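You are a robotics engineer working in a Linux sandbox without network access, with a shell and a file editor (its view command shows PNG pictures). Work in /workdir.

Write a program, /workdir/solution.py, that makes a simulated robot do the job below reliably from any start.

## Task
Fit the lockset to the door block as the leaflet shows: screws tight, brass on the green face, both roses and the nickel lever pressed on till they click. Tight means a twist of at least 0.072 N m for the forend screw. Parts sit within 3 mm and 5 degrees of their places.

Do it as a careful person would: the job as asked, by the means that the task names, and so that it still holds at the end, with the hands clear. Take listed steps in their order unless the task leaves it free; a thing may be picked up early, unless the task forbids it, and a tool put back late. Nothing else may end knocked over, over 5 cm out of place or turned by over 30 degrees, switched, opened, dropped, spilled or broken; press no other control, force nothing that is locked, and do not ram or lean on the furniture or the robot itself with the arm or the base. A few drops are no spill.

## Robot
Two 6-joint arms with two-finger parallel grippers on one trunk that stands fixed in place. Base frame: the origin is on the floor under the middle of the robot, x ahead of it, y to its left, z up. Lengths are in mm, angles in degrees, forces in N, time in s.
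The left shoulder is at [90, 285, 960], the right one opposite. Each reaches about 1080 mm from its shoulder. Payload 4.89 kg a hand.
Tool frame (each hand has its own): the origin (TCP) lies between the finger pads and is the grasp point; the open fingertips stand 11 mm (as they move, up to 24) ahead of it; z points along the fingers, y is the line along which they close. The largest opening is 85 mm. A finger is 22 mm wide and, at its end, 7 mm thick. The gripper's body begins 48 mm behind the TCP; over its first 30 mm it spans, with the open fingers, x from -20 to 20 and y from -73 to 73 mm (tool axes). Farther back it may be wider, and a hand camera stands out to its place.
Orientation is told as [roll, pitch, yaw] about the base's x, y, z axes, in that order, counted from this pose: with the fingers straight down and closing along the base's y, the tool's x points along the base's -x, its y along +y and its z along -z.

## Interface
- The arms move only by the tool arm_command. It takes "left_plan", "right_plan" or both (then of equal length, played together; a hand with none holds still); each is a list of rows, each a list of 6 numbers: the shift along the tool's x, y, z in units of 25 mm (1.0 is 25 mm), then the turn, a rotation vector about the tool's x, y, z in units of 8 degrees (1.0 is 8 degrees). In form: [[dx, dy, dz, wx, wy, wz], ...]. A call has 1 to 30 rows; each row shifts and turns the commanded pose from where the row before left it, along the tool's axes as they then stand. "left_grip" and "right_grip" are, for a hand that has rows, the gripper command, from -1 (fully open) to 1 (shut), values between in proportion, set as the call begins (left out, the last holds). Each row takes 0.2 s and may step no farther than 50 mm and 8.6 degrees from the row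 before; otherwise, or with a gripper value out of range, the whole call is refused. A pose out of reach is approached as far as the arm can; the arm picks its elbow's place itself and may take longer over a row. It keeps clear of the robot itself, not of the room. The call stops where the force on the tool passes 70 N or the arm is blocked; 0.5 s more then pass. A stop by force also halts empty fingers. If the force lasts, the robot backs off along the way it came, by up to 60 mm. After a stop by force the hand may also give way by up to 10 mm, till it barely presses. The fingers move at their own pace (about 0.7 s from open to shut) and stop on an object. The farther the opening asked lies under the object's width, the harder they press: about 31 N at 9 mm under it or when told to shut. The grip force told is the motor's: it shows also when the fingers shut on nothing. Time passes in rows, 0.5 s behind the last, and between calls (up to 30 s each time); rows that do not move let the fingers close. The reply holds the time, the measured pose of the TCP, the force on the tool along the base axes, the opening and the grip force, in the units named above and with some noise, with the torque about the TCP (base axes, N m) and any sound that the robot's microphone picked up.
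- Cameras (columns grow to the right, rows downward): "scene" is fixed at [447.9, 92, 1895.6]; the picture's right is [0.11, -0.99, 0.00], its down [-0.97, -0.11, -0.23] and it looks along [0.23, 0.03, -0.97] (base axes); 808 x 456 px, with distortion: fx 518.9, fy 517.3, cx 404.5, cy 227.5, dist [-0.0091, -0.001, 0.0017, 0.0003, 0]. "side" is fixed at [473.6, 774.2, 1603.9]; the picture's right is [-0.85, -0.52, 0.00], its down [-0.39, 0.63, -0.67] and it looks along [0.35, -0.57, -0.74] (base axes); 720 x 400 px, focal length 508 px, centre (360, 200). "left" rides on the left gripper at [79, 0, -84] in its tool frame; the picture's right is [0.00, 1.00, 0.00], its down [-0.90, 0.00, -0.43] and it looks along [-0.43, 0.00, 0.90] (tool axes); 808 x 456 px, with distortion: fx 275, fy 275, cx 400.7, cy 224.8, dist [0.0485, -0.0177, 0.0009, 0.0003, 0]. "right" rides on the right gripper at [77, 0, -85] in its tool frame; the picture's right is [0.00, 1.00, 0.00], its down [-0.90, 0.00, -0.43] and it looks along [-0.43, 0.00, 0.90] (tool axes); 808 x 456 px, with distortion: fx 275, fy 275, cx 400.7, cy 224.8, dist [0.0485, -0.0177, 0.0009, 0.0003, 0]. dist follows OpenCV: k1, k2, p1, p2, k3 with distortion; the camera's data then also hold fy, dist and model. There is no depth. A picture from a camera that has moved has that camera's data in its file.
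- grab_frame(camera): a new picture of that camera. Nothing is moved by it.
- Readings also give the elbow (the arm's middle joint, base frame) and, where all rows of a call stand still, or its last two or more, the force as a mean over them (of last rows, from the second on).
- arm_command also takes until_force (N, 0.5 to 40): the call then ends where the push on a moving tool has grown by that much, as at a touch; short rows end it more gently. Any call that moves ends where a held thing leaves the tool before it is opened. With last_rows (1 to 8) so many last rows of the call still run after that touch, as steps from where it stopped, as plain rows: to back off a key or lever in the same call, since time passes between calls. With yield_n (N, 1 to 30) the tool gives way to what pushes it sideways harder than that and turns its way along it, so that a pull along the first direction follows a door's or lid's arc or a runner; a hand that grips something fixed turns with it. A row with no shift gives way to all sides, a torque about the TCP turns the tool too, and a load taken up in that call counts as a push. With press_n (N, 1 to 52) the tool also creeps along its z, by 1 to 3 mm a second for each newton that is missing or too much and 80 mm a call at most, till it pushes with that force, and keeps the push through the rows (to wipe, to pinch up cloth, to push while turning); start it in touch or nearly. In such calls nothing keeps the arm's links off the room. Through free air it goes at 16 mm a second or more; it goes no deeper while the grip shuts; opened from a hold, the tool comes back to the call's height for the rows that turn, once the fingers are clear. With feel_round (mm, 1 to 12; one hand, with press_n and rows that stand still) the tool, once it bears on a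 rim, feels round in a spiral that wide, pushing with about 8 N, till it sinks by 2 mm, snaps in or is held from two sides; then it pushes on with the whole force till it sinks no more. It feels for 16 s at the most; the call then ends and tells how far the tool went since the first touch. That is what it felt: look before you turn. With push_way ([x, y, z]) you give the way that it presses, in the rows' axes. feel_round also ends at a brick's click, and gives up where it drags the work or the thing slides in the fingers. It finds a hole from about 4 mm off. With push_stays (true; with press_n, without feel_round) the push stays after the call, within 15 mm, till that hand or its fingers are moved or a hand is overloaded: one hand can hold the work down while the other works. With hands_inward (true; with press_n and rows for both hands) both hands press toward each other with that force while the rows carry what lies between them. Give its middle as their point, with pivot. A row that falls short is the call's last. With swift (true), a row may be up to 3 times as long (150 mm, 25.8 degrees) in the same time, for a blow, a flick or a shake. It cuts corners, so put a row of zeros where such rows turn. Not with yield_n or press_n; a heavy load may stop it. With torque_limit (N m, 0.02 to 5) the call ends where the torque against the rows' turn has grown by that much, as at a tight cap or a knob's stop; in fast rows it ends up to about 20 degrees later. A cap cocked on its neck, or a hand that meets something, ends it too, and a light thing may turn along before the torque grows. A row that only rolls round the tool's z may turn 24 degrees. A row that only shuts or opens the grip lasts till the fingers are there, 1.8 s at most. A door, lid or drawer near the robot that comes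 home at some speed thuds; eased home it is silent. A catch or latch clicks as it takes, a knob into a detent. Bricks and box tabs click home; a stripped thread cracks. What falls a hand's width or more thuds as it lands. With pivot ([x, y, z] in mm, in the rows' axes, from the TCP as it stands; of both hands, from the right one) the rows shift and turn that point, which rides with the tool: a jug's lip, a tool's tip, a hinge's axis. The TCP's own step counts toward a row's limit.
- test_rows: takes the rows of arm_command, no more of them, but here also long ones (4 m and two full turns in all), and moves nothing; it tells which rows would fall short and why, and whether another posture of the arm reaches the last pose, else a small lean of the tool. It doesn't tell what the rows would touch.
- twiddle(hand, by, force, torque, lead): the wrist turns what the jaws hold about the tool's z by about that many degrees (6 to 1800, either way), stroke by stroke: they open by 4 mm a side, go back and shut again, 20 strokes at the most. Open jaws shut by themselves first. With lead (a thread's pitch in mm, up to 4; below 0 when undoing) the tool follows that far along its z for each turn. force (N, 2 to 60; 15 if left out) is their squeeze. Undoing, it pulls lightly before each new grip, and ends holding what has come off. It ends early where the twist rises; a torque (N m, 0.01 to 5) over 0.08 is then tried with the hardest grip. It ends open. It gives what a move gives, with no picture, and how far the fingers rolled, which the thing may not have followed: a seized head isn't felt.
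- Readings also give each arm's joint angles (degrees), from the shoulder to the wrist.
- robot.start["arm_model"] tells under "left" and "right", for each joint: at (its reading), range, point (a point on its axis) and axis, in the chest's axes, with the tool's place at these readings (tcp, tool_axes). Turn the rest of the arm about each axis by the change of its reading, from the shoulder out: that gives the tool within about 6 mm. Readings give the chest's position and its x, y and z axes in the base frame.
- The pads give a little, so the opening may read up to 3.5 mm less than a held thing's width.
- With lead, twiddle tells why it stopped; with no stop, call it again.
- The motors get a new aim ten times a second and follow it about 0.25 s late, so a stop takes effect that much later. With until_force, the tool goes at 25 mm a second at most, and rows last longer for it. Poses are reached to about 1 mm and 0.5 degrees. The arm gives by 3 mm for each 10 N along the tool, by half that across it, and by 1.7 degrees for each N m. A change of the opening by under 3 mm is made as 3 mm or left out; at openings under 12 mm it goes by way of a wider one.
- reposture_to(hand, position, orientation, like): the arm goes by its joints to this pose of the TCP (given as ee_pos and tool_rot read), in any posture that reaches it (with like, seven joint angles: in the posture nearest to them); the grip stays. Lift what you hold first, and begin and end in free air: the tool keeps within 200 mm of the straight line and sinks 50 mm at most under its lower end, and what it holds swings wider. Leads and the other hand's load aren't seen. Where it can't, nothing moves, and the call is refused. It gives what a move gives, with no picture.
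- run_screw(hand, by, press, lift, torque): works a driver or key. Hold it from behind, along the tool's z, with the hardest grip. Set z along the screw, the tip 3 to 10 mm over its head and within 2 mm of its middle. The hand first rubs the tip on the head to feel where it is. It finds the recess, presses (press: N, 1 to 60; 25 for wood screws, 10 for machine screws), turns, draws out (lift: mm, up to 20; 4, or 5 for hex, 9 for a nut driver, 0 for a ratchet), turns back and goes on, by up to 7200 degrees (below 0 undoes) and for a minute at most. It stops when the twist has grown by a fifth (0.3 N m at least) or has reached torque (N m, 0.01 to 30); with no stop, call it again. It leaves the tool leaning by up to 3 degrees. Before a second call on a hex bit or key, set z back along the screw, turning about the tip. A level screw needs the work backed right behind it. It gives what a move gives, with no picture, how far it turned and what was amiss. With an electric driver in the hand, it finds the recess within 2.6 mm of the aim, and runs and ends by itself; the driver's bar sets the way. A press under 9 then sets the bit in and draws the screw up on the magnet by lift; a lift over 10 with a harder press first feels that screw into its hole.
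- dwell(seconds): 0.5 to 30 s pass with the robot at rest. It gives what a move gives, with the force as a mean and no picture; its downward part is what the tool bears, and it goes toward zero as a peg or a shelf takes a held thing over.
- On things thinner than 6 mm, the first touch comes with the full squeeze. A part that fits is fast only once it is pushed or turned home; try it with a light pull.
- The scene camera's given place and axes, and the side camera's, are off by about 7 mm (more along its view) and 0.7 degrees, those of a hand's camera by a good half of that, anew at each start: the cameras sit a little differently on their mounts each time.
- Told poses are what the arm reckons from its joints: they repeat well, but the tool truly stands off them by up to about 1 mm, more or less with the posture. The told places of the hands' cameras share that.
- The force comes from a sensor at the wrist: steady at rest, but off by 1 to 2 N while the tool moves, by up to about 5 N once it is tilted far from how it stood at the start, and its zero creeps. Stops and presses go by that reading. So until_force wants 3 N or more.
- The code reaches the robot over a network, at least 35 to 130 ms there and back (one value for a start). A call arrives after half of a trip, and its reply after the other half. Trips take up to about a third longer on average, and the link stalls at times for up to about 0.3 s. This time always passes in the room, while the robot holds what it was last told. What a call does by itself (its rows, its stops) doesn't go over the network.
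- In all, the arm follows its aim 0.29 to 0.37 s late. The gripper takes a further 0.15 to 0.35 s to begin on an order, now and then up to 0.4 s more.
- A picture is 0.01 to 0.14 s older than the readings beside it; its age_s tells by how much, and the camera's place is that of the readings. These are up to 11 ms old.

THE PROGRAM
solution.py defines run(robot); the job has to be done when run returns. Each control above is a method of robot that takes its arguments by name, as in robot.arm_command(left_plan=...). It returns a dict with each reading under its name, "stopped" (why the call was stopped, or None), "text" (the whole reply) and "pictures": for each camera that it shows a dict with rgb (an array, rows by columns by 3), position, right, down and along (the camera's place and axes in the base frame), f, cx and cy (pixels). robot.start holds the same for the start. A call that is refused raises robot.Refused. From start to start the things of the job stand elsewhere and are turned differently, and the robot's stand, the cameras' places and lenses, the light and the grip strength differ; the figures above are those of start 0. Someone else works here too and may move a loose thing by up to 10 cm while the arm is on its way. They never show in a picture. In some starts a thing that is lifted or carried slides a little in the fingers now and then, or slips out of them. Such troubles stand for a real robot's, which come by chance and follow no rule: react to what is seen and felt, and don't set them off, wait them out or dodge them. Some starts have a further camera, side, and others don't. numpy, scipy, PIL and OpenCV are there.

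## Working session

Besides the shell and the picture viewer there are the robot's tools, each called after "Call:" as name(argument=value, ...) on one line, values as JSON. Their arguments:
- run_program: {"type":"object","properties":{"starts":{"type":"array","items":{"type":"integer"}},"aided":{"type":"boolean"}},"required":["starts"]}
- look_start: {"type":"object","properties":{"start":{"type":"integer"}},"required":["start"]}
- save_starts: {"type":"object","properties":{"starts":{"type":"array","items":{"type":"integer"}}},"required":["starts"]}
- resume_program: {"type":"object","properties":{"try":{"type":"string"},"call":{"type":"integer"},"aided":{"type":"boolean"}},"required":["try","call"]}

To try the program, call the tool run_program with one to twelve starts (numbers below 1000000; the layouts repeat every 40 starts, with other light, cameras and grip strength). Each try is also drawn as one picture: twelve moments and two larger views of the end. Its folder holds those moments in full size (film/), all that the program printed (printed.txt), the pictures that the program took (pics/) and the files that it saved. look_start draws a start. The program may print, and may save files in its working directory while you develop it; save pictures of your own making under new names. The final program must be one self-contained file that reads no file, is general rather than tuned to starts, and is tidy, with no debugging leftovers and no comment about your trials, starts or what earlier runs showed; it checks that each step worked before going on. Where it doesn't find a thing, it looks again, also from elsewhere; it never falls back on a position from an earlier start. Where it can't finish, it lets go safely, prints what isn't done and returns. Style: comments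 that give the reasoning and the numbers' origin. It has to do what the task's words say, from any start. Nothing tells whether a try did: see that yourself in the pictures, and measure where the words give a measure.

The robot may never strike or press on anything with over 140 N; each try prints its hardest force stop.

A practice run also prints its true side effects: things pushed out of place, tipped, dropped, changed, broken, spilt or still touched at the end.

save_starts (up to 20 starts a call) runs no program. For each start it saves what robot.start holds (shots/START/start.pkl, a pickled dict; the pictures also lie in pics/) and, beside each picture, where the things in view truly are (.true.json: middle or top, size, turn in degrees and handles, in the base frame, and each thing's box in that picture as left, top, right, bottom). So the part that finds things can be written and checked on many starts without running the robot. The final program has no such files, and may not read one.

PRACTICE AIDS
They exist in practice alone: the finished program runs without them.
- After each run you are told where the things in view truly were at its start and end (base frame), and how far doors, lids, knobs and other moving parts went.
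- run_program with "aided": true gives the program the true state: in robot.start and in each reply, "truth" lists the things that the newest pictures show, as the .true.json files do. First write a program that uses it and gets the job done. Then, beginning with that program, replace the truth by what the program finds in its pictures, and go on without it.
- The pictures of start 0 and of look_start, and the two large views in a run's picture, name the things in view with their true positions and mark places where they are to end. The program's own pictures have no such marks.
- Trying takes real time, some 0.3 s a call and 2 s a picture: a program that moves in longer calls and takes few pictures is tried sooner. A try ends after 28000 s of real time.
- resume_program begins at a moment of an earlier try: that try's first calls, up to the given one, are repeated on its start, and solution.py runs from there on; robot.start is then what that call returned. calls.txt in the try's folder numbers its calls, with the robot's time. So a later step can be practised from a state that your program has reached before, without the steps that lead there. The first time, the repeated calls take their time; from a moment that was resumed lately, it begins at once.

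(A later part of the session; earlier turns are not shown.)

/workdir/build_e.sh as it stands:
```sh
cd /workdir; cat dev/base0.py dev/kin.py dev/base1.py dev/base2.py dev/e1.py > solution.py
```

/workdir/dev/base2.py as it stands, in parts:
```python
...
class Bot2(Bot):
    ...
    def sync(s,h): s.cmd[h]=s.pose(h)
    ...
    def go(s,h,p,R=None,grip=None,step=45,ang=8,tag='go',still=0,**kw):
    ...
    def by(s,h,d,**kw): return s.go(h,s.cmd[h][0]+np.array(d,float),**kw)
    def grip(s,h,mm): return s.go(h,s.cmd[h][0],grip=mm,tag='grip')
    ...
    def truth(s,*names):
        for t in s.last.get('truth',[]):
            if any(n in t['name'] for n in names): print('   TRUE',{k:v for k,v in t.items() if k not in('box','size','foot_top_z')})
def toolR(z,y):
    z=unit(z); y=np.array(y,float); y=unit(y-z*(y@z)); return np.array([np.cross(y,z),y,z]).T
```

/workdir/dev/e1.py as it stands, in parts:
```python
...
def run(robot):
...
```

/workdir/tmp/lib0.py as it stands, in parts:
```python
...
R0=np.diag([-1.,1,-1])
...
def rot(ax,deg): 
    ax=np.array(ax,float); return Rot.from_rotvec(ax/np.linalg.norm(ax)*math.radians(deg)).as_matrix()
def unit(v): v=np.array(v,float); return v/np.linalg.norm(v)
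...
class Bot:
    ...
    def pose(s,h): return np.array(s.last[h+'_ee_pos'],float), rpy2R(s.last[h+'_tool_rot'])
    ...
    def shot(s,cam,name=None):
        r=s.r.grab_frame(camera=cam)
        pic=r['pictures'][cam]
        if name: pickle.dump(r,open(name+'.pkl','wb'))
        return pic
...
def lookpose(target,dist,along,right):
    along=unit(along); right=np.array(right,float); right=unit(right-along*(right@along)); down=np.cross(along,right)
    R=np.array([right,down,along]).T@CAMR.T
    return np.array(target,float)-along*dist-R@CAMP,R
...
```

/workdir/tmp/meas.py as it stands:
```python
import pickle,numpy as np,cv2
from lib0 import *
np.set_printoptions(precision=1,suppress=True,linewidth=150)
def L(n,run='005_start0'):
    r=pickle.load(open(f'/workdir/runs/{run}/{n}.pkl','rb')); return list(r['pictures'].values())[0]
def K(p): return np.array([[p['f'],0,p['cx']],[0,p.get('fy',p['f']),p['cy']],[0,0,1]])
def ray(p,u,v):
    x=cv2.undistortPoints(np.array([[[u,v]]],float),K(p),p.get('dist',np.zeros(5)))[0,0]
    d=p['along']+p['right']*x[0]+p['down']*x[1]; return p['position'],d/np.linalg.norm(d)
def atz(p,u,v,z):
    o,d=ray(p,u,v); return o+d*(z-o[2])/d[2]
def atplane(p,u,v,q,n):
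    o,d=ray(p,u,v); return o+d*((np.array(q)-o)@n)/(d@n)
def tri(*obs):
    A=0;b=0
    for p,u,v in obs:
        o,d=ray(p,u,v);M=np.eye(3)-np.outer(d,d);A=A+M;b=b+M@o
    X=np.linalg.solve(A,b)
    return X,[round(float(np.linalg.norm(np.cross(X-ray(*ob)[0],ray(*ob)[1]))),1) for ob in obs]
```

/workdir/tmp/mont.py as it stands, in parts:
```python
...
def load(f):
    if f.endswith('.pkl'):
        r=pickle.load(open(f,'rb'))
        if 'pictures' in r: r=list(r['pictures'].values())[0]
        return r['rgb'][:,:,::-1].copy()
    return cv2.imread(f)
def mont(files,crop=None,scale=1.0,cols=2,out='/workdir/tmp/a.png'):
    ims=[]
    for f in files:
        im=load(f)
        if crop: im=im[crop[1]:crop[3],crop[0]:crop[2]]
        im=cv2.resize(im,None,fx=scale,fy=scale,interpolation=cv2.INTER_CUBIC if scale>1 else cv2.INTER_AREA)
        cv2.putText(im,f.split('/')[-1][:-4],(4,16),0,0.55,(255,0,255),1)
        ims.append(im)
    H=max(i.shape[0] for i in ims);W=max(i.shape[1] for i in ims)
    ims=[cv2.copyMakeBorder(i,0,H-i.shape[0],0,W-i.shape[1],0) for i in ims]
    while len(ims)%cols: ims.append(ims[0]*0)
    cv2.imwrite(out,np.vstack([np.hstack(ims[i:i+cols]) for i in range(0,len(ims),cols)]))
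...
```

Call:
run_program(starts=[0])

```text
start 0: the program ran to its end; ended at 200 s after 123 calls; force stops 0; side effects: none; picture: runs/008_start0/film.png
truly, at the start (base frame, mm): mortise lock middle [842.0, 338.0, 780.0], turned -79.0 degrees; brass lever middle [664.0, 379.0, 729.0], turned 12.0 degrees; thumbturn cylinder middle [620.0, 72.0, 757.0], turned 157.0 degrees; forend screw middle [749.0, -122.0, 723.0], turned -146.0 degrees; forend screw middle [746.0, 236.0, 723.0], turned 109.0 degrees; brass rose middle [661.0, 219.0, 725.0], turned -175.0 degrees; nickel rose middle [882.0, 12.0, 725.0], turned 80.0 degrees; nickel lever middle [690.0, -228.0, 729.0], turned -52.0 degrees; drilled block middle [680.0, -50.0, 729.0], turned -90.0 degrees; electric cross screwdriver middle [918.0, -172.0, 879.0], turned -69.0 degrees
truly, at the end (base frame, mm): mortise lock middle [842.0, 338.0, 780.0], turned -79.0 degrees; brass lever middle [664.0, 379.0, 729.0], turned 12.0 degrees; thumbturn cylinder middle [620.0, 72.0, 757.0], turned 157.0 degrees; forend screw middle [749.0, -122.0, 723.0], turned -146.0 degrees; forend screw middle [746.0, 236.0, 723.0], turned 109.0 degrees; brass rose middle [661.0, 219.0, 725.0], turned -175.0 degrees; nickel rose middle [882.0, 12.0, 725.0], turned 80.0 degrees; nickel lever middle [690.0, -228.0, 729.0], turned -52.0 degrees; drilled block middle [680.0, -50.0, 729.0], turned -90.0 degrees; electric cross screwdriver middle [918.0, -172.0, 879.0], turned -69.0 degrees; tool block middle [934.0, -211.0, 755.0], turned -69.0 degrees; cross screwdriver middle [949.0, -250.0, 821.0], turned -69.0 degrees
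truly, parts that move: way bar (green end pushed in: it drives in; red: o slides from -5 (shut) to 5 (open) mm: 5 at the start, 5 to 5 on the way, 5 at the end; electric cross screwdriver shaft turns from 0 (shut) to 360 (open) degrees: -0 at the start, -0 to -0 on the way, -0 at the end
F [-0.2, -0.2, -0.1] T [0.03, -0.03, 0.0] op 85.3 0.0 t 156.0 
nl0 r [672.7 -50.5 834.6] err [ 0.1 -0.5  0.6] [0.1 0.1 0.1] F [-0.4, -0.2, -0.1] T [0.03, -0.07, 0.0] op 85.3 0.1 t 158.1 
go r [673.  -50.7 990.2] err [ 0.4 -0.7  0.2] [0.1 0.1 0.1] F [0.0, -0.5, -0.4] T [0.06, -0.01, -0.01] op 85.3 0.0 t 159.8 
go r [679.9 -58.  990. ] err [-0.1 -0.6  0. ] [-0.2 -0.   0.5] F [-0.2, -0.1, 0.3] T [0.01, -0.02, -0.01] op 85.3 0.0 t 162.8 
nl1 r [680.3 -57.7 834.4] err [ 0.3 -0.3  0.4] [-0.2 -0.   0.3] F [-0.2, -0.4, 0.0] T [0.04, -0.03, 0.01] op 85.3 0.1 t 164.9 
go r [679.7 -58.2 990. ] err [-0.3 -0.8  0. ] [-0.2 -0.   0.3] F [-0.3, -0.1, -0.1] T [0.02, -0.05, 0.0] op 85.3 0.1 t 166.6 
go r [ 757.8 -127.1  990.7] err [ 0.8 -0.5  0.7] [-0.1 -0.2 -0.1] F [-0.5, -0.5, -0.3] T [0.05, -0.07, 0.0] op 85.3 0.0 t 170.4 
nl2 r [ 756.9 -127.1  776.6] err [-0.1 -0.5  1. ] [-0.1 -0.3  0.1] F [-0.4, -0.1, -0.2] T [0.01, -0.06, -0.01] op 85.3 0.2 t 172.7 
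go r [ 757.5 -127.   990.8] err [ 0.5 -0.4  0.8] [-0.1 -0.3  0.1] F [-0.6, -0.6, -1.0] T [0.07, -0.1, -0.02] op 85.3 0.0 t 174.6 
go r [ 682.7 -228.6  990.9] err [ 0.1 -0.6  0.9] [ 0.  -0.3  0.3] F [0.0, -0.3, -0.4] T [0.04, 0.0, -0.01] op 85.3 0.1 t 176.1 
nl3 r [ 683.4 -228.6  826.5] err [ 0.8 -0.6  0.5] [-0.1 -0.2  0.1] F [-0.1, -0.6, 0.0] T [0.08, -0.01, -0.01] op 85.3 0.1 t 178.1 
go r [ 683.  -228.4  990.8] err [ 0.4 -0.4  0.8] [-0.1 -0.2  0.1] F [0.2, 0.1, -0.5] T [-0.01, 0.02, -0.01] op 85.3 0.2 t 179.8 
go r [ 690.6 -236.2  990.6] err [ 0.6 -0.8  0.6] [-0.  -0.1  0.2] F [-0.1, -0.7, -0.2] T [0.09, -0.02, -0.01] op 85.3 0.0 t 182.9 
nl4 r [ 690.7 -236.   826.7] err [ 0.7 -0.6  0.7] [-0.  -0.1  0.1] F [-0.1, -0.4, 0.2] T [0.06, -0.02, 0.0] op 85.3 0.0 t 185.0 
go r [ 690.4 -236.3  990.3] err [ 0.4 -0.9  0.3] [-0.  -0.1  0.1] F [0.1, -0.5, -0.6] T [0.07, 0.02, -0.01] op 85.3 0.0 t 186.6 
go r [ 690.7 -221.3  991. ] err [ 0.7 -0.7  1. ] [0.  0.1 0.1] F [-0.5, -0.6, -0.4] T [0.08, -0.08, -0.02] op 85.3 0.0 t 191.9 
nl5 r [ 690.5 -221.6  827. ] err [ 0.5 -1.   1. ] [0.  0.1 0.2] F [-0.3, -0.1, -0.2] T [0.01, -0.04, 0.0] op 85.3 0.1 t 194.0 
go r [ 690.6 -221.6  991.4] err [ 0.6 -1.   1.4] [0.  0.  0.2] F [-0.3, 0.3, -0.2] T [-0.03, -0.05, -0.01] op 85.3 0.1 t 195.6 
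go r [ 715.8 -208.5  990.9] err [ 0.6 -0.2  0.9] [-0.2 -0.3  0.2] F [-0.6, -0.1, 1.1] T [0.05, -0.14, 0.06] op 85.3 0.0 t 197.9 
nl6 r [ 716.  -209.8  802. ] err [ 0.8 -1.5  1. ] [-0.1 -0.2  0.2] F [-1.0, -0.3, 1.6] T [0.1, -0.21, 0.07] op 85.3 0.1 t 200.2
```

```bash
cd /workdir/tmp; cat > ba0.py <<'E'
from meas import *
from scipy.optimize import least_squares
import sys
def proj(p,X,c):
    R=np.array([p['right'],p['down'],p['along']]).T
    x=(np.atleast_2d(X)-p['position']-R@c[3:])@(R@Rot.from_rotvec(np.radians(c[:3])).as_matrix())
    return cv2.projectPoints(x,np.zeros(3),np.zeros(3),K(p),p['dist'])[0][:,0]
def blob(p,uv,rad,win=14):
    g=cv2.cvtColor(p['rgb'],cv2.COLOR_RGB2GRAY).astype(np.float32)
    d=cv2.GaussianBlur(g,(0,0),rad*1.6)-cv2.GaussianBlur(g,(0,0),rad*0.6)
    u,v=np.round(uv).astype(int)
    if not(win+8<u<800-win and win+8<v<448-win): return None
    w=d[v-win:v+win+1,u-win:u+win+1];j,i=np.unravel_index(w.argmax(),w.shape);u+=i-win;v+=j-win
    r=int(rad*1.7+1);s=g[v-r:v+r+1,u-r:u+r+1];lo=s.min();hi=np.percentile(s,75)
    if hi-lo<60: return None
    m=np.clip(((hi-s)/(hi-lo)-0.3)/0.4,0,1);yy,xx=np.mgrid[-r:r+1,-r:r+1]
    return np.array([u+(m*xx).sum()/m.sum(),v+(m*yy).sum()/m.sum()])
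X0=np.array([[694.,133,897],[830,133,897],[680,-35,738],[680,5,738]])
out={}
for h,names in (('left',['dl0','dl1','dl2','dl3','dl4','dl5','dl6','dl7','dl8']),('right',['dr0','dr1','dr2','dr3','dr4','dr5','dr6','nl0','nl1','cy1','cy2'])):
    V=[L(n,'008_start0') for n in names];obs=[]
    for k,p in enumerate(V):
        for i,X in enumerate(X0):
            d=np.linalg.norm(X-p['position'])
            if (p['position']-X)[2]/d<0.5 or (X-p['position'])@p['along']<50: continue
            b=blob(p,proj(p,X,np.zeros(6))[0],2.4*275/d)
            if b is not None: obs.append((k,i,b))
    def res(x): return np.concatenate([proj(V[k],x[6:].reshape(-1,3)[i],x[:6])[0]-b for k,i,b in obs]+[x[:3]/2,x[3:6]/20])
    r=least_squares(res,np.r_[np.zeros(6),X0.ravel()],loss='cauchy',f_scale=0.7)
    np.set_printoptions(precision=2)
    print(h,r.x[:6],'\n',r.x[6:].reshape(-1,3));print([(names[k],i,np.round(e,1).tolist()) for (k,i,b),e in zip(obs,r.fun[:-6].reshape(-1,2))])
    out[h]=r.x[:6]
pickle.dump(out,open('cal0.pkl','wb'))
E
python3 ba0.py
```

```text
left [-0.13 -0.09 -0.76 -2.04  6.95  7.35] 
 [[702.71 130.79 896.65]
 [839.11 130.83 896.39]
 [680.71 -41.01 737.84]
 [680.81   2.76 737.5 ]]
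[('dl0', 0, [-0.0, 0.1]), ('dl0', 1, [0.1, -0.0]), ('dl0', 2, [0.0, -0.1]), ('dl0', 3, [0.1, 0.0]), ('dl1', 0, [-0.1, -0.1]), ('dl1', 1, [0.1, -0.2]), ('dl1', 2, [0.1, -0.1]), ('dl1', 3, [0.0, -0.1]), ('dl2', 0, [-0.1, 0.2]), ('dl2', 1, [26.0, 1.8]), ('dl2', 2, [-0.0, 0.2]), ('dl2', 3, [0.0, 0.1]), ('dl5', 0, [0.1, 0.1]), ('dl5', 1, [0.0, 0.1]), ('dl5', 3, [0.1, 0.0]), ('dl6', 0, [-0.2, -0.3]), ('dl6', 1, [-24.2, -10.4]), ('dl6', 2, [-0.0, -0.1]), ('dl6', 3, [-0.1, -0.2]), ('dl7', 0, [-0.1, 0.0]), ('dl7', 1, [-0.1, 0.0]), ('dl7', 2, [-0.1, 0.0]), ('dl7', 3, [0.1, -0.0]), ('dl8', 0, [0.2, -0.0]), ('dl8', 2, [0.1, 0.0]), ('dl8', 3, [-0.0, -0.0])]
right [-0.39  0.16  0.64 -1.35 -0.73 -1.27] 
 [[702.3  130.31 898.77]
 [838.25 130.65 899.1 ]
 [680.86 -41.6  739.29]
 [680.78   2.44 739.32]]
[('dr0', 0, [-0.1, -0.1]), ('dr0', 1, [0.0, 0.1]), ('dr0', 2, [-0.1, -0.0]), ('dr0', 3, [-0.1, 0.0]), ('dr1', 0, [-0.1, 0.1]), ('dr1', 1, [-0.1, 0.1]), ('dr2', 0, [0.1, 0.0]), ('dr2', 1, [0.2, -0.1]), ('dr5', 0, [0.1, -0.1]), ('dr5', 1, [0.2, -0.0]), ('dr5', 2, [-0.1, 0.1]), ('dr5', 3, [-0.1, 0.1]), ('dr6', 0, [-0.1, 0.0]), ('dr6', 1, [-0.1, -0.2]), ('dr6', 2, [0.1, 0.1]), ('dr6', 3, [0.1, 0.0]), ('nl0', 2, [0.0, 0.1]), ('nl0', 3, [0.0, 0.0]), ('nl1', 2, [-0.1, 0.0]), ('nl1', 3, [-0.1, 0.1]), ('cy1', 2, [0.0, 0.0]), ('cy1', 3, [0.2, 0.1]), ('cy2', 2, [0.1, -0.3]), ('cy2', 3, [0.0, -0.3])]
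```

```bash
cd /workdir/tmp; sed -i 's/+\[x\[:3\]\/2,x\[3:6\]\/20\])/+[x[:3]\/2,x[3:6]\/20,(x[8::3]-[896.5,896.5,738,738])*2])/; s/r.fun\[:-6\]/r.fun[:-10]/; s/;print(\[(names.*$//' ba0.py; python3 ba0.py; cat > ortho.py <<'E'
from meas import *
CAL=pickle.load(open('/workdir/tmp/cal0.pkl','rb'))
def proj(p,X,c):
    R=np.array([p['right'],p['down'],p['along']]).T
    x=(np.atleast_2d(X)-p['position']-R@c[3:])@(R@Rot.from_rotvec(np.radians(c[:3])).as_matrix())
    a=x[:,:2]/x[:,2:];r2=(a**2).sum(1,keepdims=True);k=p['dist']
    b=a*(1+k[0]*r2+k[1]*r2*r2)+2*a[:,:1]*a[:,1:]*[k[2],k[3]]+(r2+2*a*a)*[k[3],k[2]]
    return b*[p['f'],p['fy']]+[p['cx'],p['cy']]
def ortho(p,h,o,eu,ev,ur,vr,s=5,tick=10):
    u=np.arange(ur[0]*s,ur[1]*s)/s;v=np.arange(vr[1]*s,vr[0]*s,-1)/s
    U,V=np.meshgrid(u,v);X=np.array(o)+U.reshape(-1,1)*np.array(eu)+V.reshape(-1,1)*np.array(ev)
    uv=proj(p,X,CAL[h]).reshape(*U.shape,2).astype(np.float32)
    im=cv2.remap(p['rgb'][:,:,::-1].copy(),uv[...,0],uv[...,1],cv2.INTER_CUBIC)
    for a in range(-300,300,tick):
        x=int((a-ur[0])*s)
        for b in range(-300,300,tick):
            y=int((vr[1]-b)*s);cv2.circle(im,(x,y),1,(0,0,255) if a and b else (255,0,0),-1)
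        if a%(2*tick)==0:
            cv2.putText(im,str(a),(x-8,12),0,0.4,(255,0,255),1);cv2.putText(im,str(a),(0,int((vr[1]-a)*s)+4),0,0.4,(255,0,255),1)
    return im
def stack(ims,out='/workdir/tmp/a.png',ax=0):
    W=max(i.shape[1-ax] for i in ims)
    ims=[cv2.copyMakeBorder(i,0,4 if ax==0 else W-i.shape[0],0,W-i.shape[1] if ax==0 else 4,0) for i in ims]
    im=np.concatenate(ims,ax)
    if out: cv2.imwrite(out,im)
    return im
E
python3 - <<'E'
from ortho import *
r='008_start0';C=np.array([770.9,130.8,900])
stack([ortho(L('dl2',r),'left',C,[1,0,0],[0,1,0],(-130,130),(-32,32)),
ortho(L('dl7',r),'left',C,[1,0,0],[0,1,0],(-130,130),(-32,32)),
ortho(L('dl3',r),'left',C+[0,22,0],[1,0,0],[0,0,1],(-130,130),(-180,10))])
E
```

```text
left [-0.14 -0.08 -0.77 -2.07  6.91  7.72] 
 [[702.8  130.78 896.51]
 [838.91 130.85 896.49]
 [680.88 -40.77 738.  ]
 [680.98   3.06 737.98]]
right [-0.42  0.16  0.6  -1.44 -1.98 -0.43] 
 [[702.23 130.23 896.68]
 [838.75 130.72 896.87]
 [680.74 -41.86 737.89]
 [680.59   2.25 737.91]]
```

View /workdir/tmp/a.png

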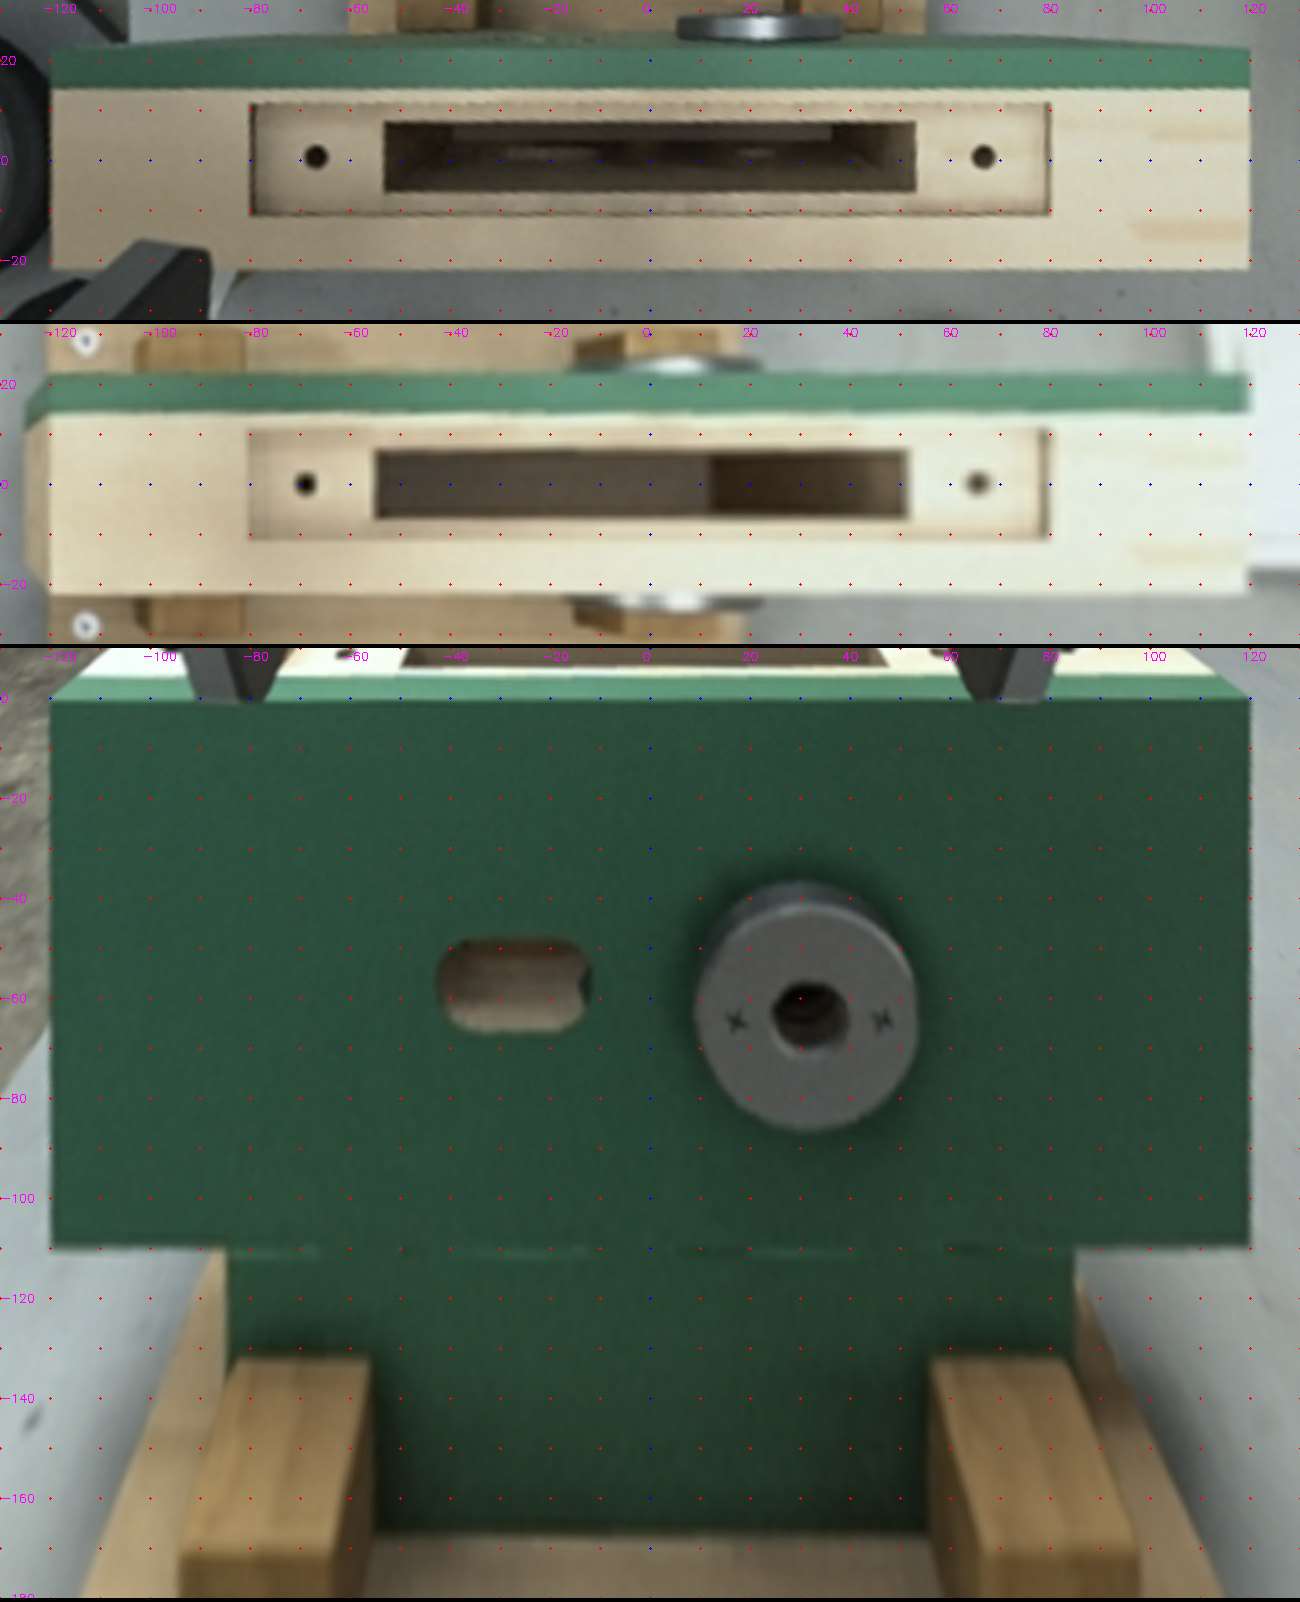

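```bash
cd /workdir/tmp; python3 - <<'E'
from ortho import *
r='008_start0'
def ax(d): a=math.radians(d); return np.array([math.cos(a),math.sin(a),0]),np.array([-math.sin(a),math.cos(a),0])
u,v=ax(11); Z=np.array([0,0,1.])
A=ortho(L('ll1',r),'left',[842,338,810.5],u,v,(-90,90),(-22,22))
B=ortho(L('ll3',r),'left',np.array([842,338,810.5])+5*v,u,Z,(-90,90),(-20,25))
C=ortho(L('in_r','007_start0'),'right',np.array([763,133-6.5,975]),[1,0,0],Z,(-90,90),(-85,5))
u,v=ax(12)
D=ortho(L('bl0',r),'left',[664,379,729.5],-v,u,(-80,80),(-62,62))
u,v=ax(-52)
E=ortho(L('nl3',r),'right',[690,-228,729.5],u,v,(-65,65),(-35,35))
u,v=ax(-146+90)
F=ortho(L('nl2',r),'right',[749,-122,724],[0,1,0],[-1,0,0],(-20,20),(-12,12),s=16,tick=2)
stack([stack([A,B,C],None),stack([D,E,F],None)],ax=1)
E
```

```text
(no output)
```

View /workdir/tmp/a.png

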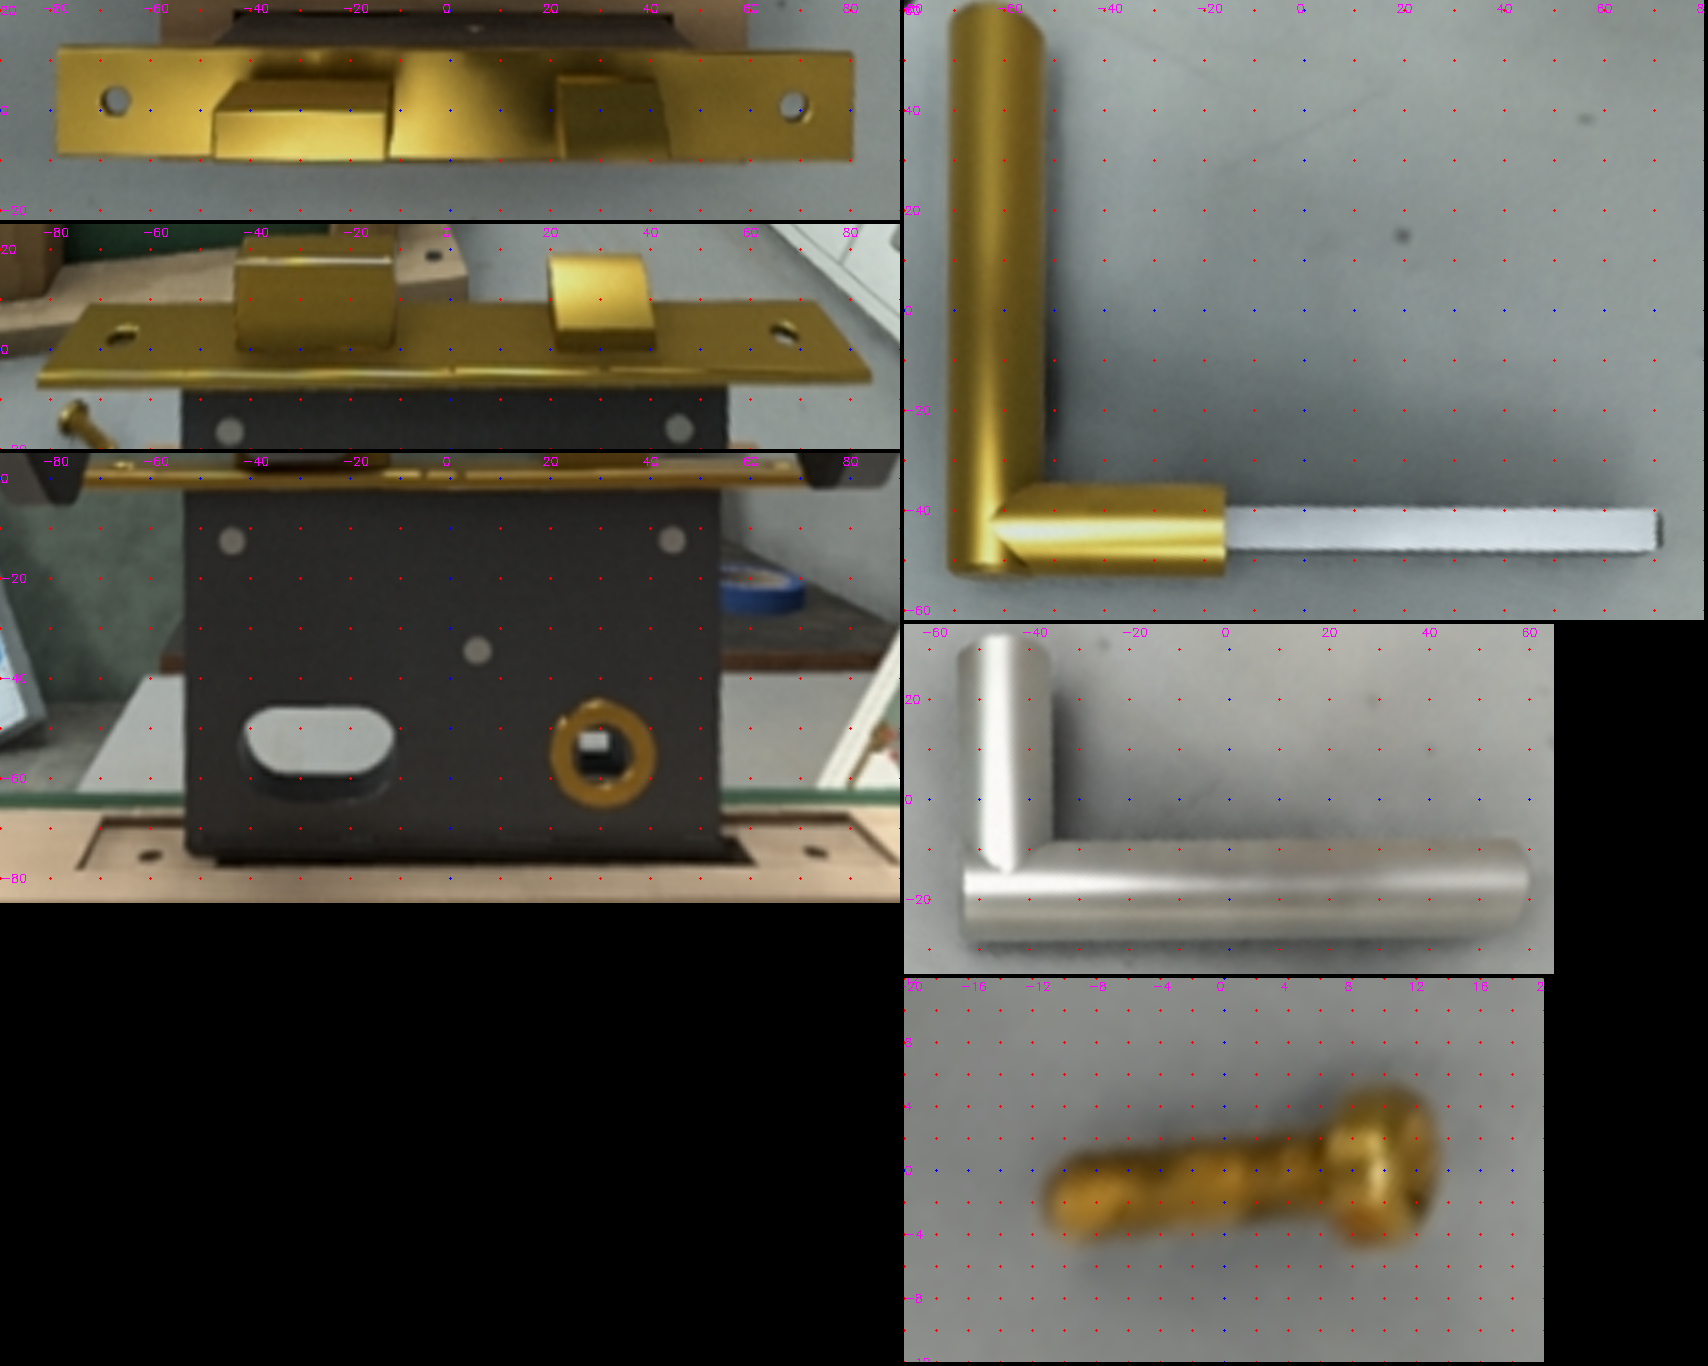

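```bash
cd /workdir
cd tmp; python3 - <<'E'
from ortho import *
p=L('bl4','008_start0')
im=ortho(p,'left',[746,236,723.5],[1,0,0],[0,1,0],(-20,20),(-20,20),s=10,tick=100)
m=((im[...,2].astype(int)-im[...,0])>25).astype(np.uint8)
ys,xs=np.nonzero(m);P=np.c_[xs/10-20,20-ys/10];P=P[np.linalg.norm(P,axis=1)<17]
c=P.mean(0);w,V=np.linalg.eigh(np.cov(P.T));d=V[:,1];s=(P-c)@d
if (s**3).mean()<0: d=-d;s=-s
print(c,d,np.degrees(np.arctan2(d[1],d[0])),s.min(),s.max(),c+d*(s.min()+2.5))
E
```

```text
[-0.8 -0.9] [0.7 0.7] 46.17697122381732 -11.75081274557786 14.550914696226721 [-7.2 -7.6]
```

```bash
cd /workdir; cat >> dev/base2.py <<'E'
def hz(d): a=math.radians(d); return np.array([math.cos(a),math.sin(a),0])
Z=np.array([0,0,1.])
def fine(b,h,p,R=None,**kw):
    p=np.array(p,float); b.go(h,p,R,still=2,**kw); R=b.cmd[h][1]
    for i in range(2):
        b.sync(h)
        if np.linalg.norm(b.cmd[h][0]-p)<0.25: break
        b.go(h,p,R,still=2,tag='fine')
    b.cmd[h]=(p,R)
E
cat > dev/e1.py <<'E'
def run(robot):
    b=Bot2(robot); h='left'
    # gripper portraits
    b.go('right',*lookpose([600,150,1080],330,[0,1,0],[-1,0,0]))
    for n,op,yaw in (('gA',85,90),('gB',45,90),('gC',10,90),('gD',10,0)):
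        b.go('left',[600,150,1020],rot(Z,yaw)@R0,grip=op,still=3); b.shot('right',n)
    u=hz(10.6);v=hz(100.6)
    g=np.array([842.5,339.2,0.])-26*u
    R=toolR(-Z,v)
    b.go(h,g+[0,0,1000],R,grip=17)
    fine(b,h,g+[0,0,845])
    b.go(h,g+[0,0,837]);b.grip(h,0)
    b.by(h,[0,0,60],step=10)
    b.go(h,g+[0,0,1030])
    g=np.array([770.85-26,130.8,0.])
    fine(b,h,g+[0,0,1010],R0); b.shot(h,'above'); b.truth('mortise')
    b.go(h,g+[0,0,920],until_force=10,step=4);b.truth('mortise')
    if b.pose(h)[0][2]>935:
        b.go(h,b.cmd[h][0],still=4,press_n=12,feel_round=3,tag='feel');b.shot('scene');b.truth('mortise')
        b.go(h,b.cmd[h][0]*[1,1,0]+[0,0,920],until_force=10,step=4)
    b.grip(h,17);b.by(h,[0,0,60]);b.shot(h,'lockin');b.truth('mortise')
    # screw
    a=math.radians(10); s=hz(-83.7); zt=s*math.sin(a)-Z*math.cos(a)
    R=toolR(zt,np.cross(Z,s))
    head=np.array([749,-111.5,724.4]); dn=11*math.sin(a)+24.1*math.cos(a)+0.7-4.4
    p=head-8*s+dn*Z
    b.go(h,[650,0,1000],R,grip=20); b.go(h,p+[0,0,100]); fine(b,h,p+[0,0,8]); b.shot(h,'s_pre')
    b.go(h,p-[0,0,3],until_force=3,step=2);b.by(h,[0,0,0.7]); b.grip(h,0); b.shot(h,'s_grip')
    pg,Rg=b.pose(h); hl=Rg.T@(head-pg); sl=Rg.T@(s*math.cos(.12)-Z*math.sin(.12)); print(hl,sl)
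    b.by(h,[0,0,100]); b.shot(h,'s_up'); b.truth('screw')
E
sh build_e.sh
```

```text
(no output)
```

Call:
run_program(starts=[0], aided=true)

```text
start 0: the program ran to its end; ended at 56 s after 37 calls; force stops 0; side effects: lk screw0 is still touched; picture: runs/009_start0/film.png
truly, at the start (base frame, mm): mortise lock middle [842.0, 338.0, 780.0], turned -79.0 degrees; brass lever middle [664.0, 379.0, 729.0], turned 12.0 degrees; thumbturn cylinder middle [620.0, 72.0, 757.0], turned 157.0 degrees; forend screw middle [749.0, -122.0, 723.0], turned -146.0 degrees; forend screw middle [746.0, 236.0, 723.0], turned 109.0 degrees; brass rose middle [661.0, 219.0, 725.0], turned -175.0 degrees; nickel rose middle [882.0, 12.0, 725.0], turned 80.0 degrees; nickel lever middle [690.0, -228.0, 729.0], turned -52.0 degrees; drilled block middle [680.0, -50.0, 729.0], turned -90.0 degrees; electric cross screwdriver middle [918.0, -172.0, 879.0], turned -69.0 degrees
truly, at the end (base frame, mm): mortise lock middle [770.0, 130.0, 869.0], turned -90.0 degrees; brass lever middle [664.0, 379.0, 729.0], turned 12.0 degrees; thumbturn cylinder middle [620.0, 72.0, 757.0], turned 157.0 degrees; forend screw middle [749.0, -122.0, 824.0], turned -161.0 degrees; forend screw middle [746.0, 236.0, 723.0], turned 109.0 degrees; brass rose middle [661.0, 219.0, 725.0], turned -175.0 degrees; nickel rose middle [882.0, 12.0, 725.0], turned 80.0 degrees; nickel lever middle [690.0, -228.0, 729.0], turned -52.0 degrees; drilled block middle [680.0, -50.0, 729.0], turned -90.0 degrees; way bar (green end pushed in: it drives in; red: o middle [914.0, -174.0, 828.0], slid to 5.0 (shut -5.0, open 5.0); electric cross screwdriver middle [918.0,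 -172.0, 879.0], turned -69.0 degrees; electric cross screwdriver shaft middle [919.0, -172.0, 775.0], turned to -0.0 degrees (shut 0.0, open 360.0); tool block middle [934.0, -211.0, 755.0], turned -69.0 degrees; cross screwdriver middle [949.0, -250.0, 821.0], turned -69.0 degrees
truly, parts that move: way bar (green end pushed in: it drives in; red: o slides from -5 (shut) to 5 (open) mm: 5 at the start, 5 to 5 on the way, 5 at the end; electric cross screwdriver shaft turns from 0 (shut) to 360 (open) degrees: -0 at the start, -0 to -0 on the way, -0 at the end
3 -0.1] [-0.2  0.   0. ] F [0.2, 0.3, -4.3] T [-0.05, 0.13, -0.03] op 9.9 30.6 t 30.9 
fine l [ 744.6  131.  1009.6] err [-0.2  0.2 -0.4] [ 0.3  0.2 -0. ] F [0.1, 0.0, -4.5] T [0.0, 0.12, -0.01] op 9.9 30.6 t 32.2 
   TRUE {'name': 'mortise lock', 'centre': [769.0, 131.0, 953.0], 'yaw': -90.0, 'tilt': 1}
go l [745.2 130.5 926.4] err [ 0.4 -0.3  6.4] [ 0.1 -0.1  0. ] F [-0.5, -0.2, -2.4] T [0.01, 0.01, -0.02] op 9.9 31.0 t 37.8 stopped in row 23 (left hand): TOUCH
   TRUE {'name': 'mortise lock', 'centre': [770.0, 130.0, 869.0], 'yaw': -90.0, 'tilt': 0}
grip l [745.2 130.5 926.3] err [ 0.   0.  -0.1] [0. 0. 0.] F [0.0, 0.1, 0.1] T [-0.03, 0.0, -0.01] op 16.4 0.0 t 39.7 
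go l [745.3 130.5 986.1] err [ 0.1  0.  -0.3] [-0.  -0.1 -0. ] F [0.2, -0.2, -0.3] T [0.04, 0.01, -0.02] op 16.9 0.0 t 40.8 
   TRUE {'name': 'mortise lock', 'centre': [770.0, 130.0, 869.0], 'yaw': -90.0, 'tilt': 0}
go l [649.6  -0.5 999.3] err [-0.4 -0.5 -0.7] [-0.   0.2 -0. ] F [0.3, 0.1, -0.6] T [-0.02, 0.05, -0.04] op 19.5 0.0 t 43.8 
go l [ 747.1 -103.   846. ] err [-1.   0.5 -0.3] [0.1 0.4 0. ] F [-0.4, 0.0, -0.1] T [-0.03, -0.07, -0.02] op 19.5 0.0 t 45.5 
go l [ 747.9 -102.9  753.6] err [-0.2  0.6 -0.7] [-0.1  0.2  0.1] F [0.0, 0.1, -0.6] T [-0.03, -0.03, 0.0] op 19.5 0.0 t 47.2 
fine l [ 748.  -104.3  754.7] err [-0.1 -0.8  0.4] [-0.1  0.2  0.1] F [0.0, 0.0, -0.3] T [-0.01, -0.02, -0.02] op 19.5 0.0 t 48.5 
fine l [ 747.8 -103.1  753.9] err [-0.3  0.4 -0.4] [ 0.4 -0.2  0.1] F [0.2, -0.1, -0.2] T [0.03, 0.01, -0.01] op 19.5 0.0 t 49.8 
go l [ 747.7 -103.2  745.2] err [-0.4  0.3  1.9] [ 0.5 -0.1  0. ] F [0.2, 0.2, 0.2] T [-0.02, 0.03, -0.01] op 19.5 0.2 t 51.9 stopped in row 6 (left hand): TOUCH
go l [ 747.6 -103.3  746.5] err [-0.1 -0.1  0.6] [-0.1 -0.1  0. ] F [0.1, 0.0, -0.3] T [-0.01, 0.0, -0.01] op 19.5 0.0 t 52.8 
grip l [ 747.6 -103.3  746.6] err [-0.1 -0.1  0.7] [-0.1 -0.1  0. ] F [-0.2, -0.2, -0.5] T [0.02, -0.04, -0.01] op 8.8 30.6 t 54.2 
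[-4.5  0.4 23.3] [-1.  -0.   0.3]
go l [ 747.4 -102.9  846.3] err [-0.3  0.3  0.4] [0. 0. 0.] F [-0.1, 0.0, -0.1] T [-0.01, 0.0, -0.02] op 8.8 30.9 t 55.7 
   TRUE {'name': 'forend screw', 'centre': [749.0, -122.0, 824.0], 'yaw': -161.0, 'tilt': 84}
   TRUE {'name': 'forend screw', 'centre': [746.0, 236.0, 723.0], 'yaw': 109.0, 'tilt': 83}
   TRUE {'name': 'electric cross screwdriver', 'centre': [918.0, -172.0, 879.0], 'yaw': -69.0, 'tilt': 0}
   TRUE {'name': 'cross screwdriver', 'centre': [949.0, -250.0, 821.0], 'yaw': -69.0, 'tilt': 1}
```

```bash
cd /workdir/runs/009_start0; sed -n 13,28p printed.txt | cut -c1-330; cd ../../tmp; python3 - <<'E'
from ortho import *
r='009_start0'
stack([ortho(L(n,r),'right',[600,150,1020],[1,0,0],[0,0,1],(-110,90) if n=='gD' else (-85,85),(-30,260),s=2.6) for n in ('gA','gB','gC','gD')],ax=1)
E
```

```text
go l [ 816.1  335.1 1029.7] err [-0.8  0.7 -0.3] [-0.2  0.1  0.2] F [0.1, -0.4, -4.7] T [0.01, 0.12, -0.01] op 9.9 30.9 t 27.5 
go l [ 744.6  131.  1010.9] err [-0.2  0.2  0.9] [-0.2 -0.2 -0. ] F [0.1, 0.1, -4.3] T [-0.04, 0.11, -0.02] op 9.9 31.5 t 29.6 
fine l [ 744.6  131.1 1009.9] err [-0.2  0.3 -0.1] [-0.2  0.   0. ] F [0.2, 0.3, -4.3] T [-0.05, 0.13, -0.03] op 9.9 30.6 t 30.9 
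fine l [ 744.6  131.  1009.6] err [-0.2  0.2 -0.4] [ 0.3  0.2 -0. ] F [0.1, 0.0, -4.5] T [0.0, 0.12, -0.01] op 9.9 30.6 t 32.2 
   TRUE {'name': 'mortise lock', 'centre': [769.0, 131.0, 953.0], 'yaw': -90.0, 'tilt': 1}
go l [745.2 130.5 926.4] err [ 0.4 -0.3  6.4] [ 0.1 -0.1  0. ] F [-0.5, -0.2, -2.4] T [0.01, 0.01, -0.02] op 9.9 31.0 t 37.8 stopped in row 23 (left hand): TOUCH
   TRUE {'name': 'mortise lock', 'centre': [770.0, 130.0, 869.0], 'yaw': -90.0, 'tilt': 0}
grip l [745.2 130.5 926.3] err [ 0.   0.  -0.1] [0. 0. 0.] F [0.0, 0.1, 0.1] T [-0.03, 0.0, -0.01] op 16.4 0.0 t 39.7 
go l [745.3 130.5 986.1] err [ 0.1  0.  -0.3] [-0.  -0.1 -0. ] F [0.2, -0.2, -0.3] T [0.04, 0.01, -0.02] op 16.9 0.0 t 40.8 
   TRUE {'name': 'mortise lock', 'centre': [770.0, 130.0, 869.0], 'yaw': -90.0, 'tilt': 0}
go l [649.6  -0.5 999.3] err [-0.4 -0.5 -0.7] [-0.   0.2 -0. ] F [0.3, 0.1, -0.6] T [-0.02, 0.05, -0.04] op 19.5 0.0 t 43.8 
go l [ 747.1 -103.   846. ] err [-1.   0.5 -0.3] [0.1 0.4 0. ] F [-0.4, 0.0, -0.1] T [-0.03, -0.07, -0.02] op 19.5 0.0 t 45.5 
go l [ 747.9 -102.9  753.6] err [-0.2  0.6 -0.7] [-0.1  0.2  0.1] F [0.0, 0.1, -0.6] T [-0.03, -0.03, 0.0] op 19.5 0.0 t 47.2 
fine l [ 748.  -104.3  754.7] err [-0.1 -0.8  0.4] [-0.1  0.2  0.1] F [0.0, 0.0, -0.3] T [-0.01, -0.02, -0.02] op 19.5 0.0 t 48.5 
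fine l [ 747.8 -103.1  753.9] err [-0.3  0.4 -0.4] [ 0.4 -0.2  0.1] F [0.2, -0.1, -0.2] T [0.03, 0.01, -0.01] op 19.5 0.0 t 49.8 
go l [ 747.7 -103.2  745.2] err [-0.4  0.3  1.9] [ 0.5 -0.1  0. ] F [0.2, 0.2, 0.2] T [-0.02, 0.03, -0.01] op 19.5 0.2 t 51.9 stopped in row 6 (left hand): TOUCH
```

View /workdir/tmp/a.png

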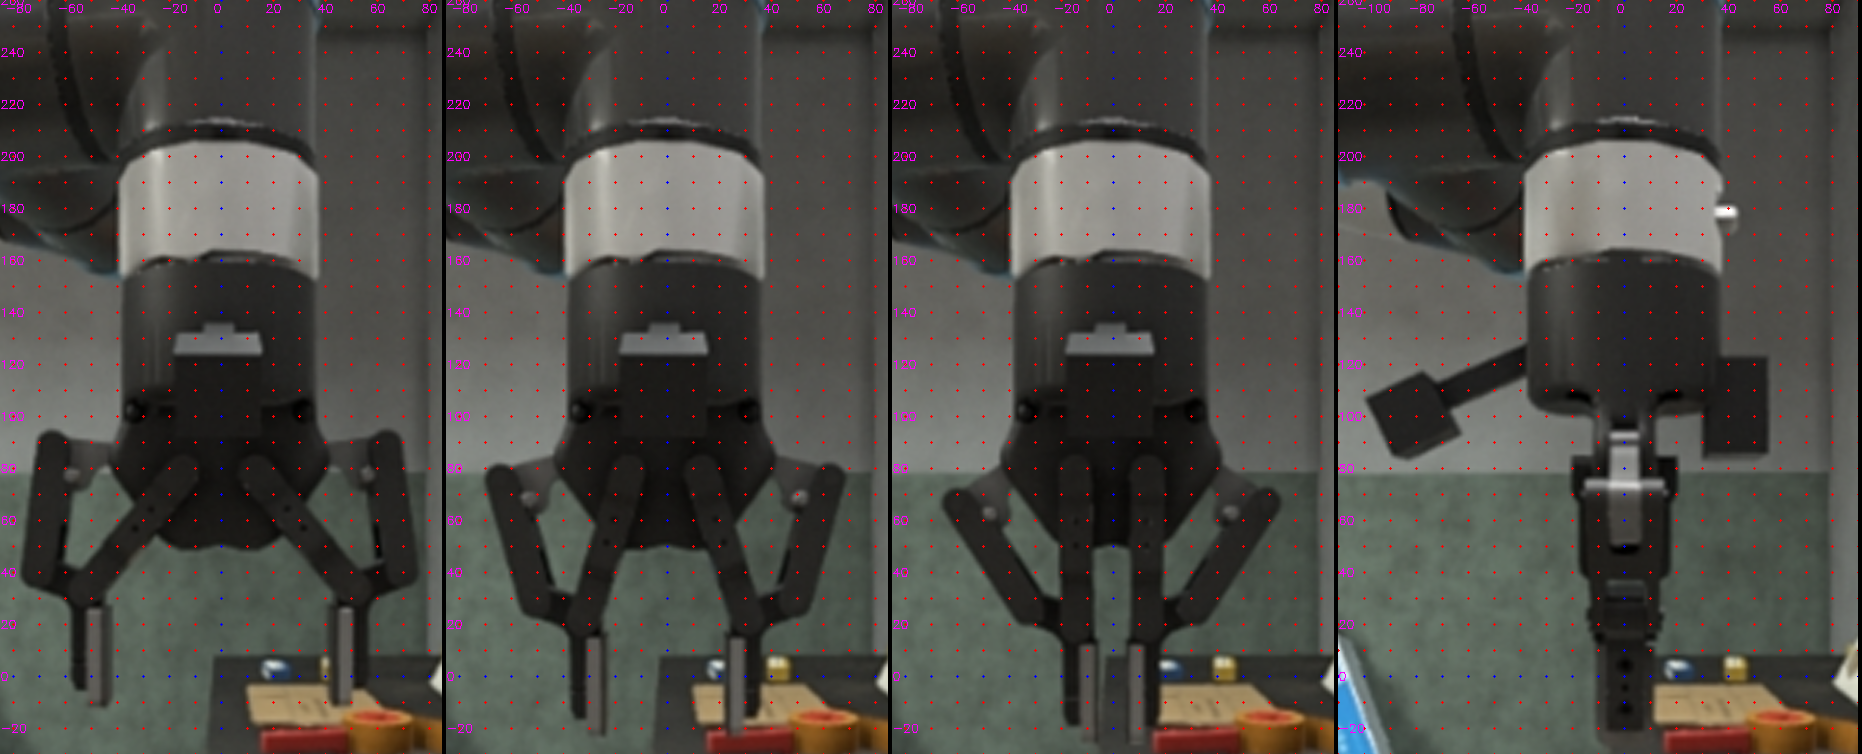

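```bash
cd /workdir
cat > dev/e1.py <<'E'
def run(robot):
    b=Bot2(robot); h='left'
    hl=np.array([-4.5,0.,23.3]); sl=unit([-1,0,0.28]); tip=hl+22*sl
    az=-50
    # tool frame with screw pointing down
    zl=unit(np.array([0,0,1.])-sl*sl[2]); A=np.array([sl,zl,np.cross(sl,zl)]).T; B=np.array([-Z,hz(az),np.cross(-Z,hz(az))]).T
    R=B@A.T
    H=np.array([770.5+68,130.6,899.6])
    b.go(h,[700,0,1020]); b.go(h,H+80*Z-R@tip,R)
    b.go('right',*lookpose(H+[0,0,10],170,[0.5,1,-0.45],[-1,0,0]))
    b.go(h,H+4*Z-R@tip,still=2); b.shot(h,'pre'); b.shot('right','pre_r'); b.truth('forend')
    b.go(h,H-14*Z-R@tip,until_force=3,step=1.5); b.shot(h,'in'); b.shot('right','in_r'); b.truth('forend')
    print('tip',b.pose(h)[0]+b.pose(h)[1]@tip)
E
sh build_e.sh
```

```text
(no output)
```

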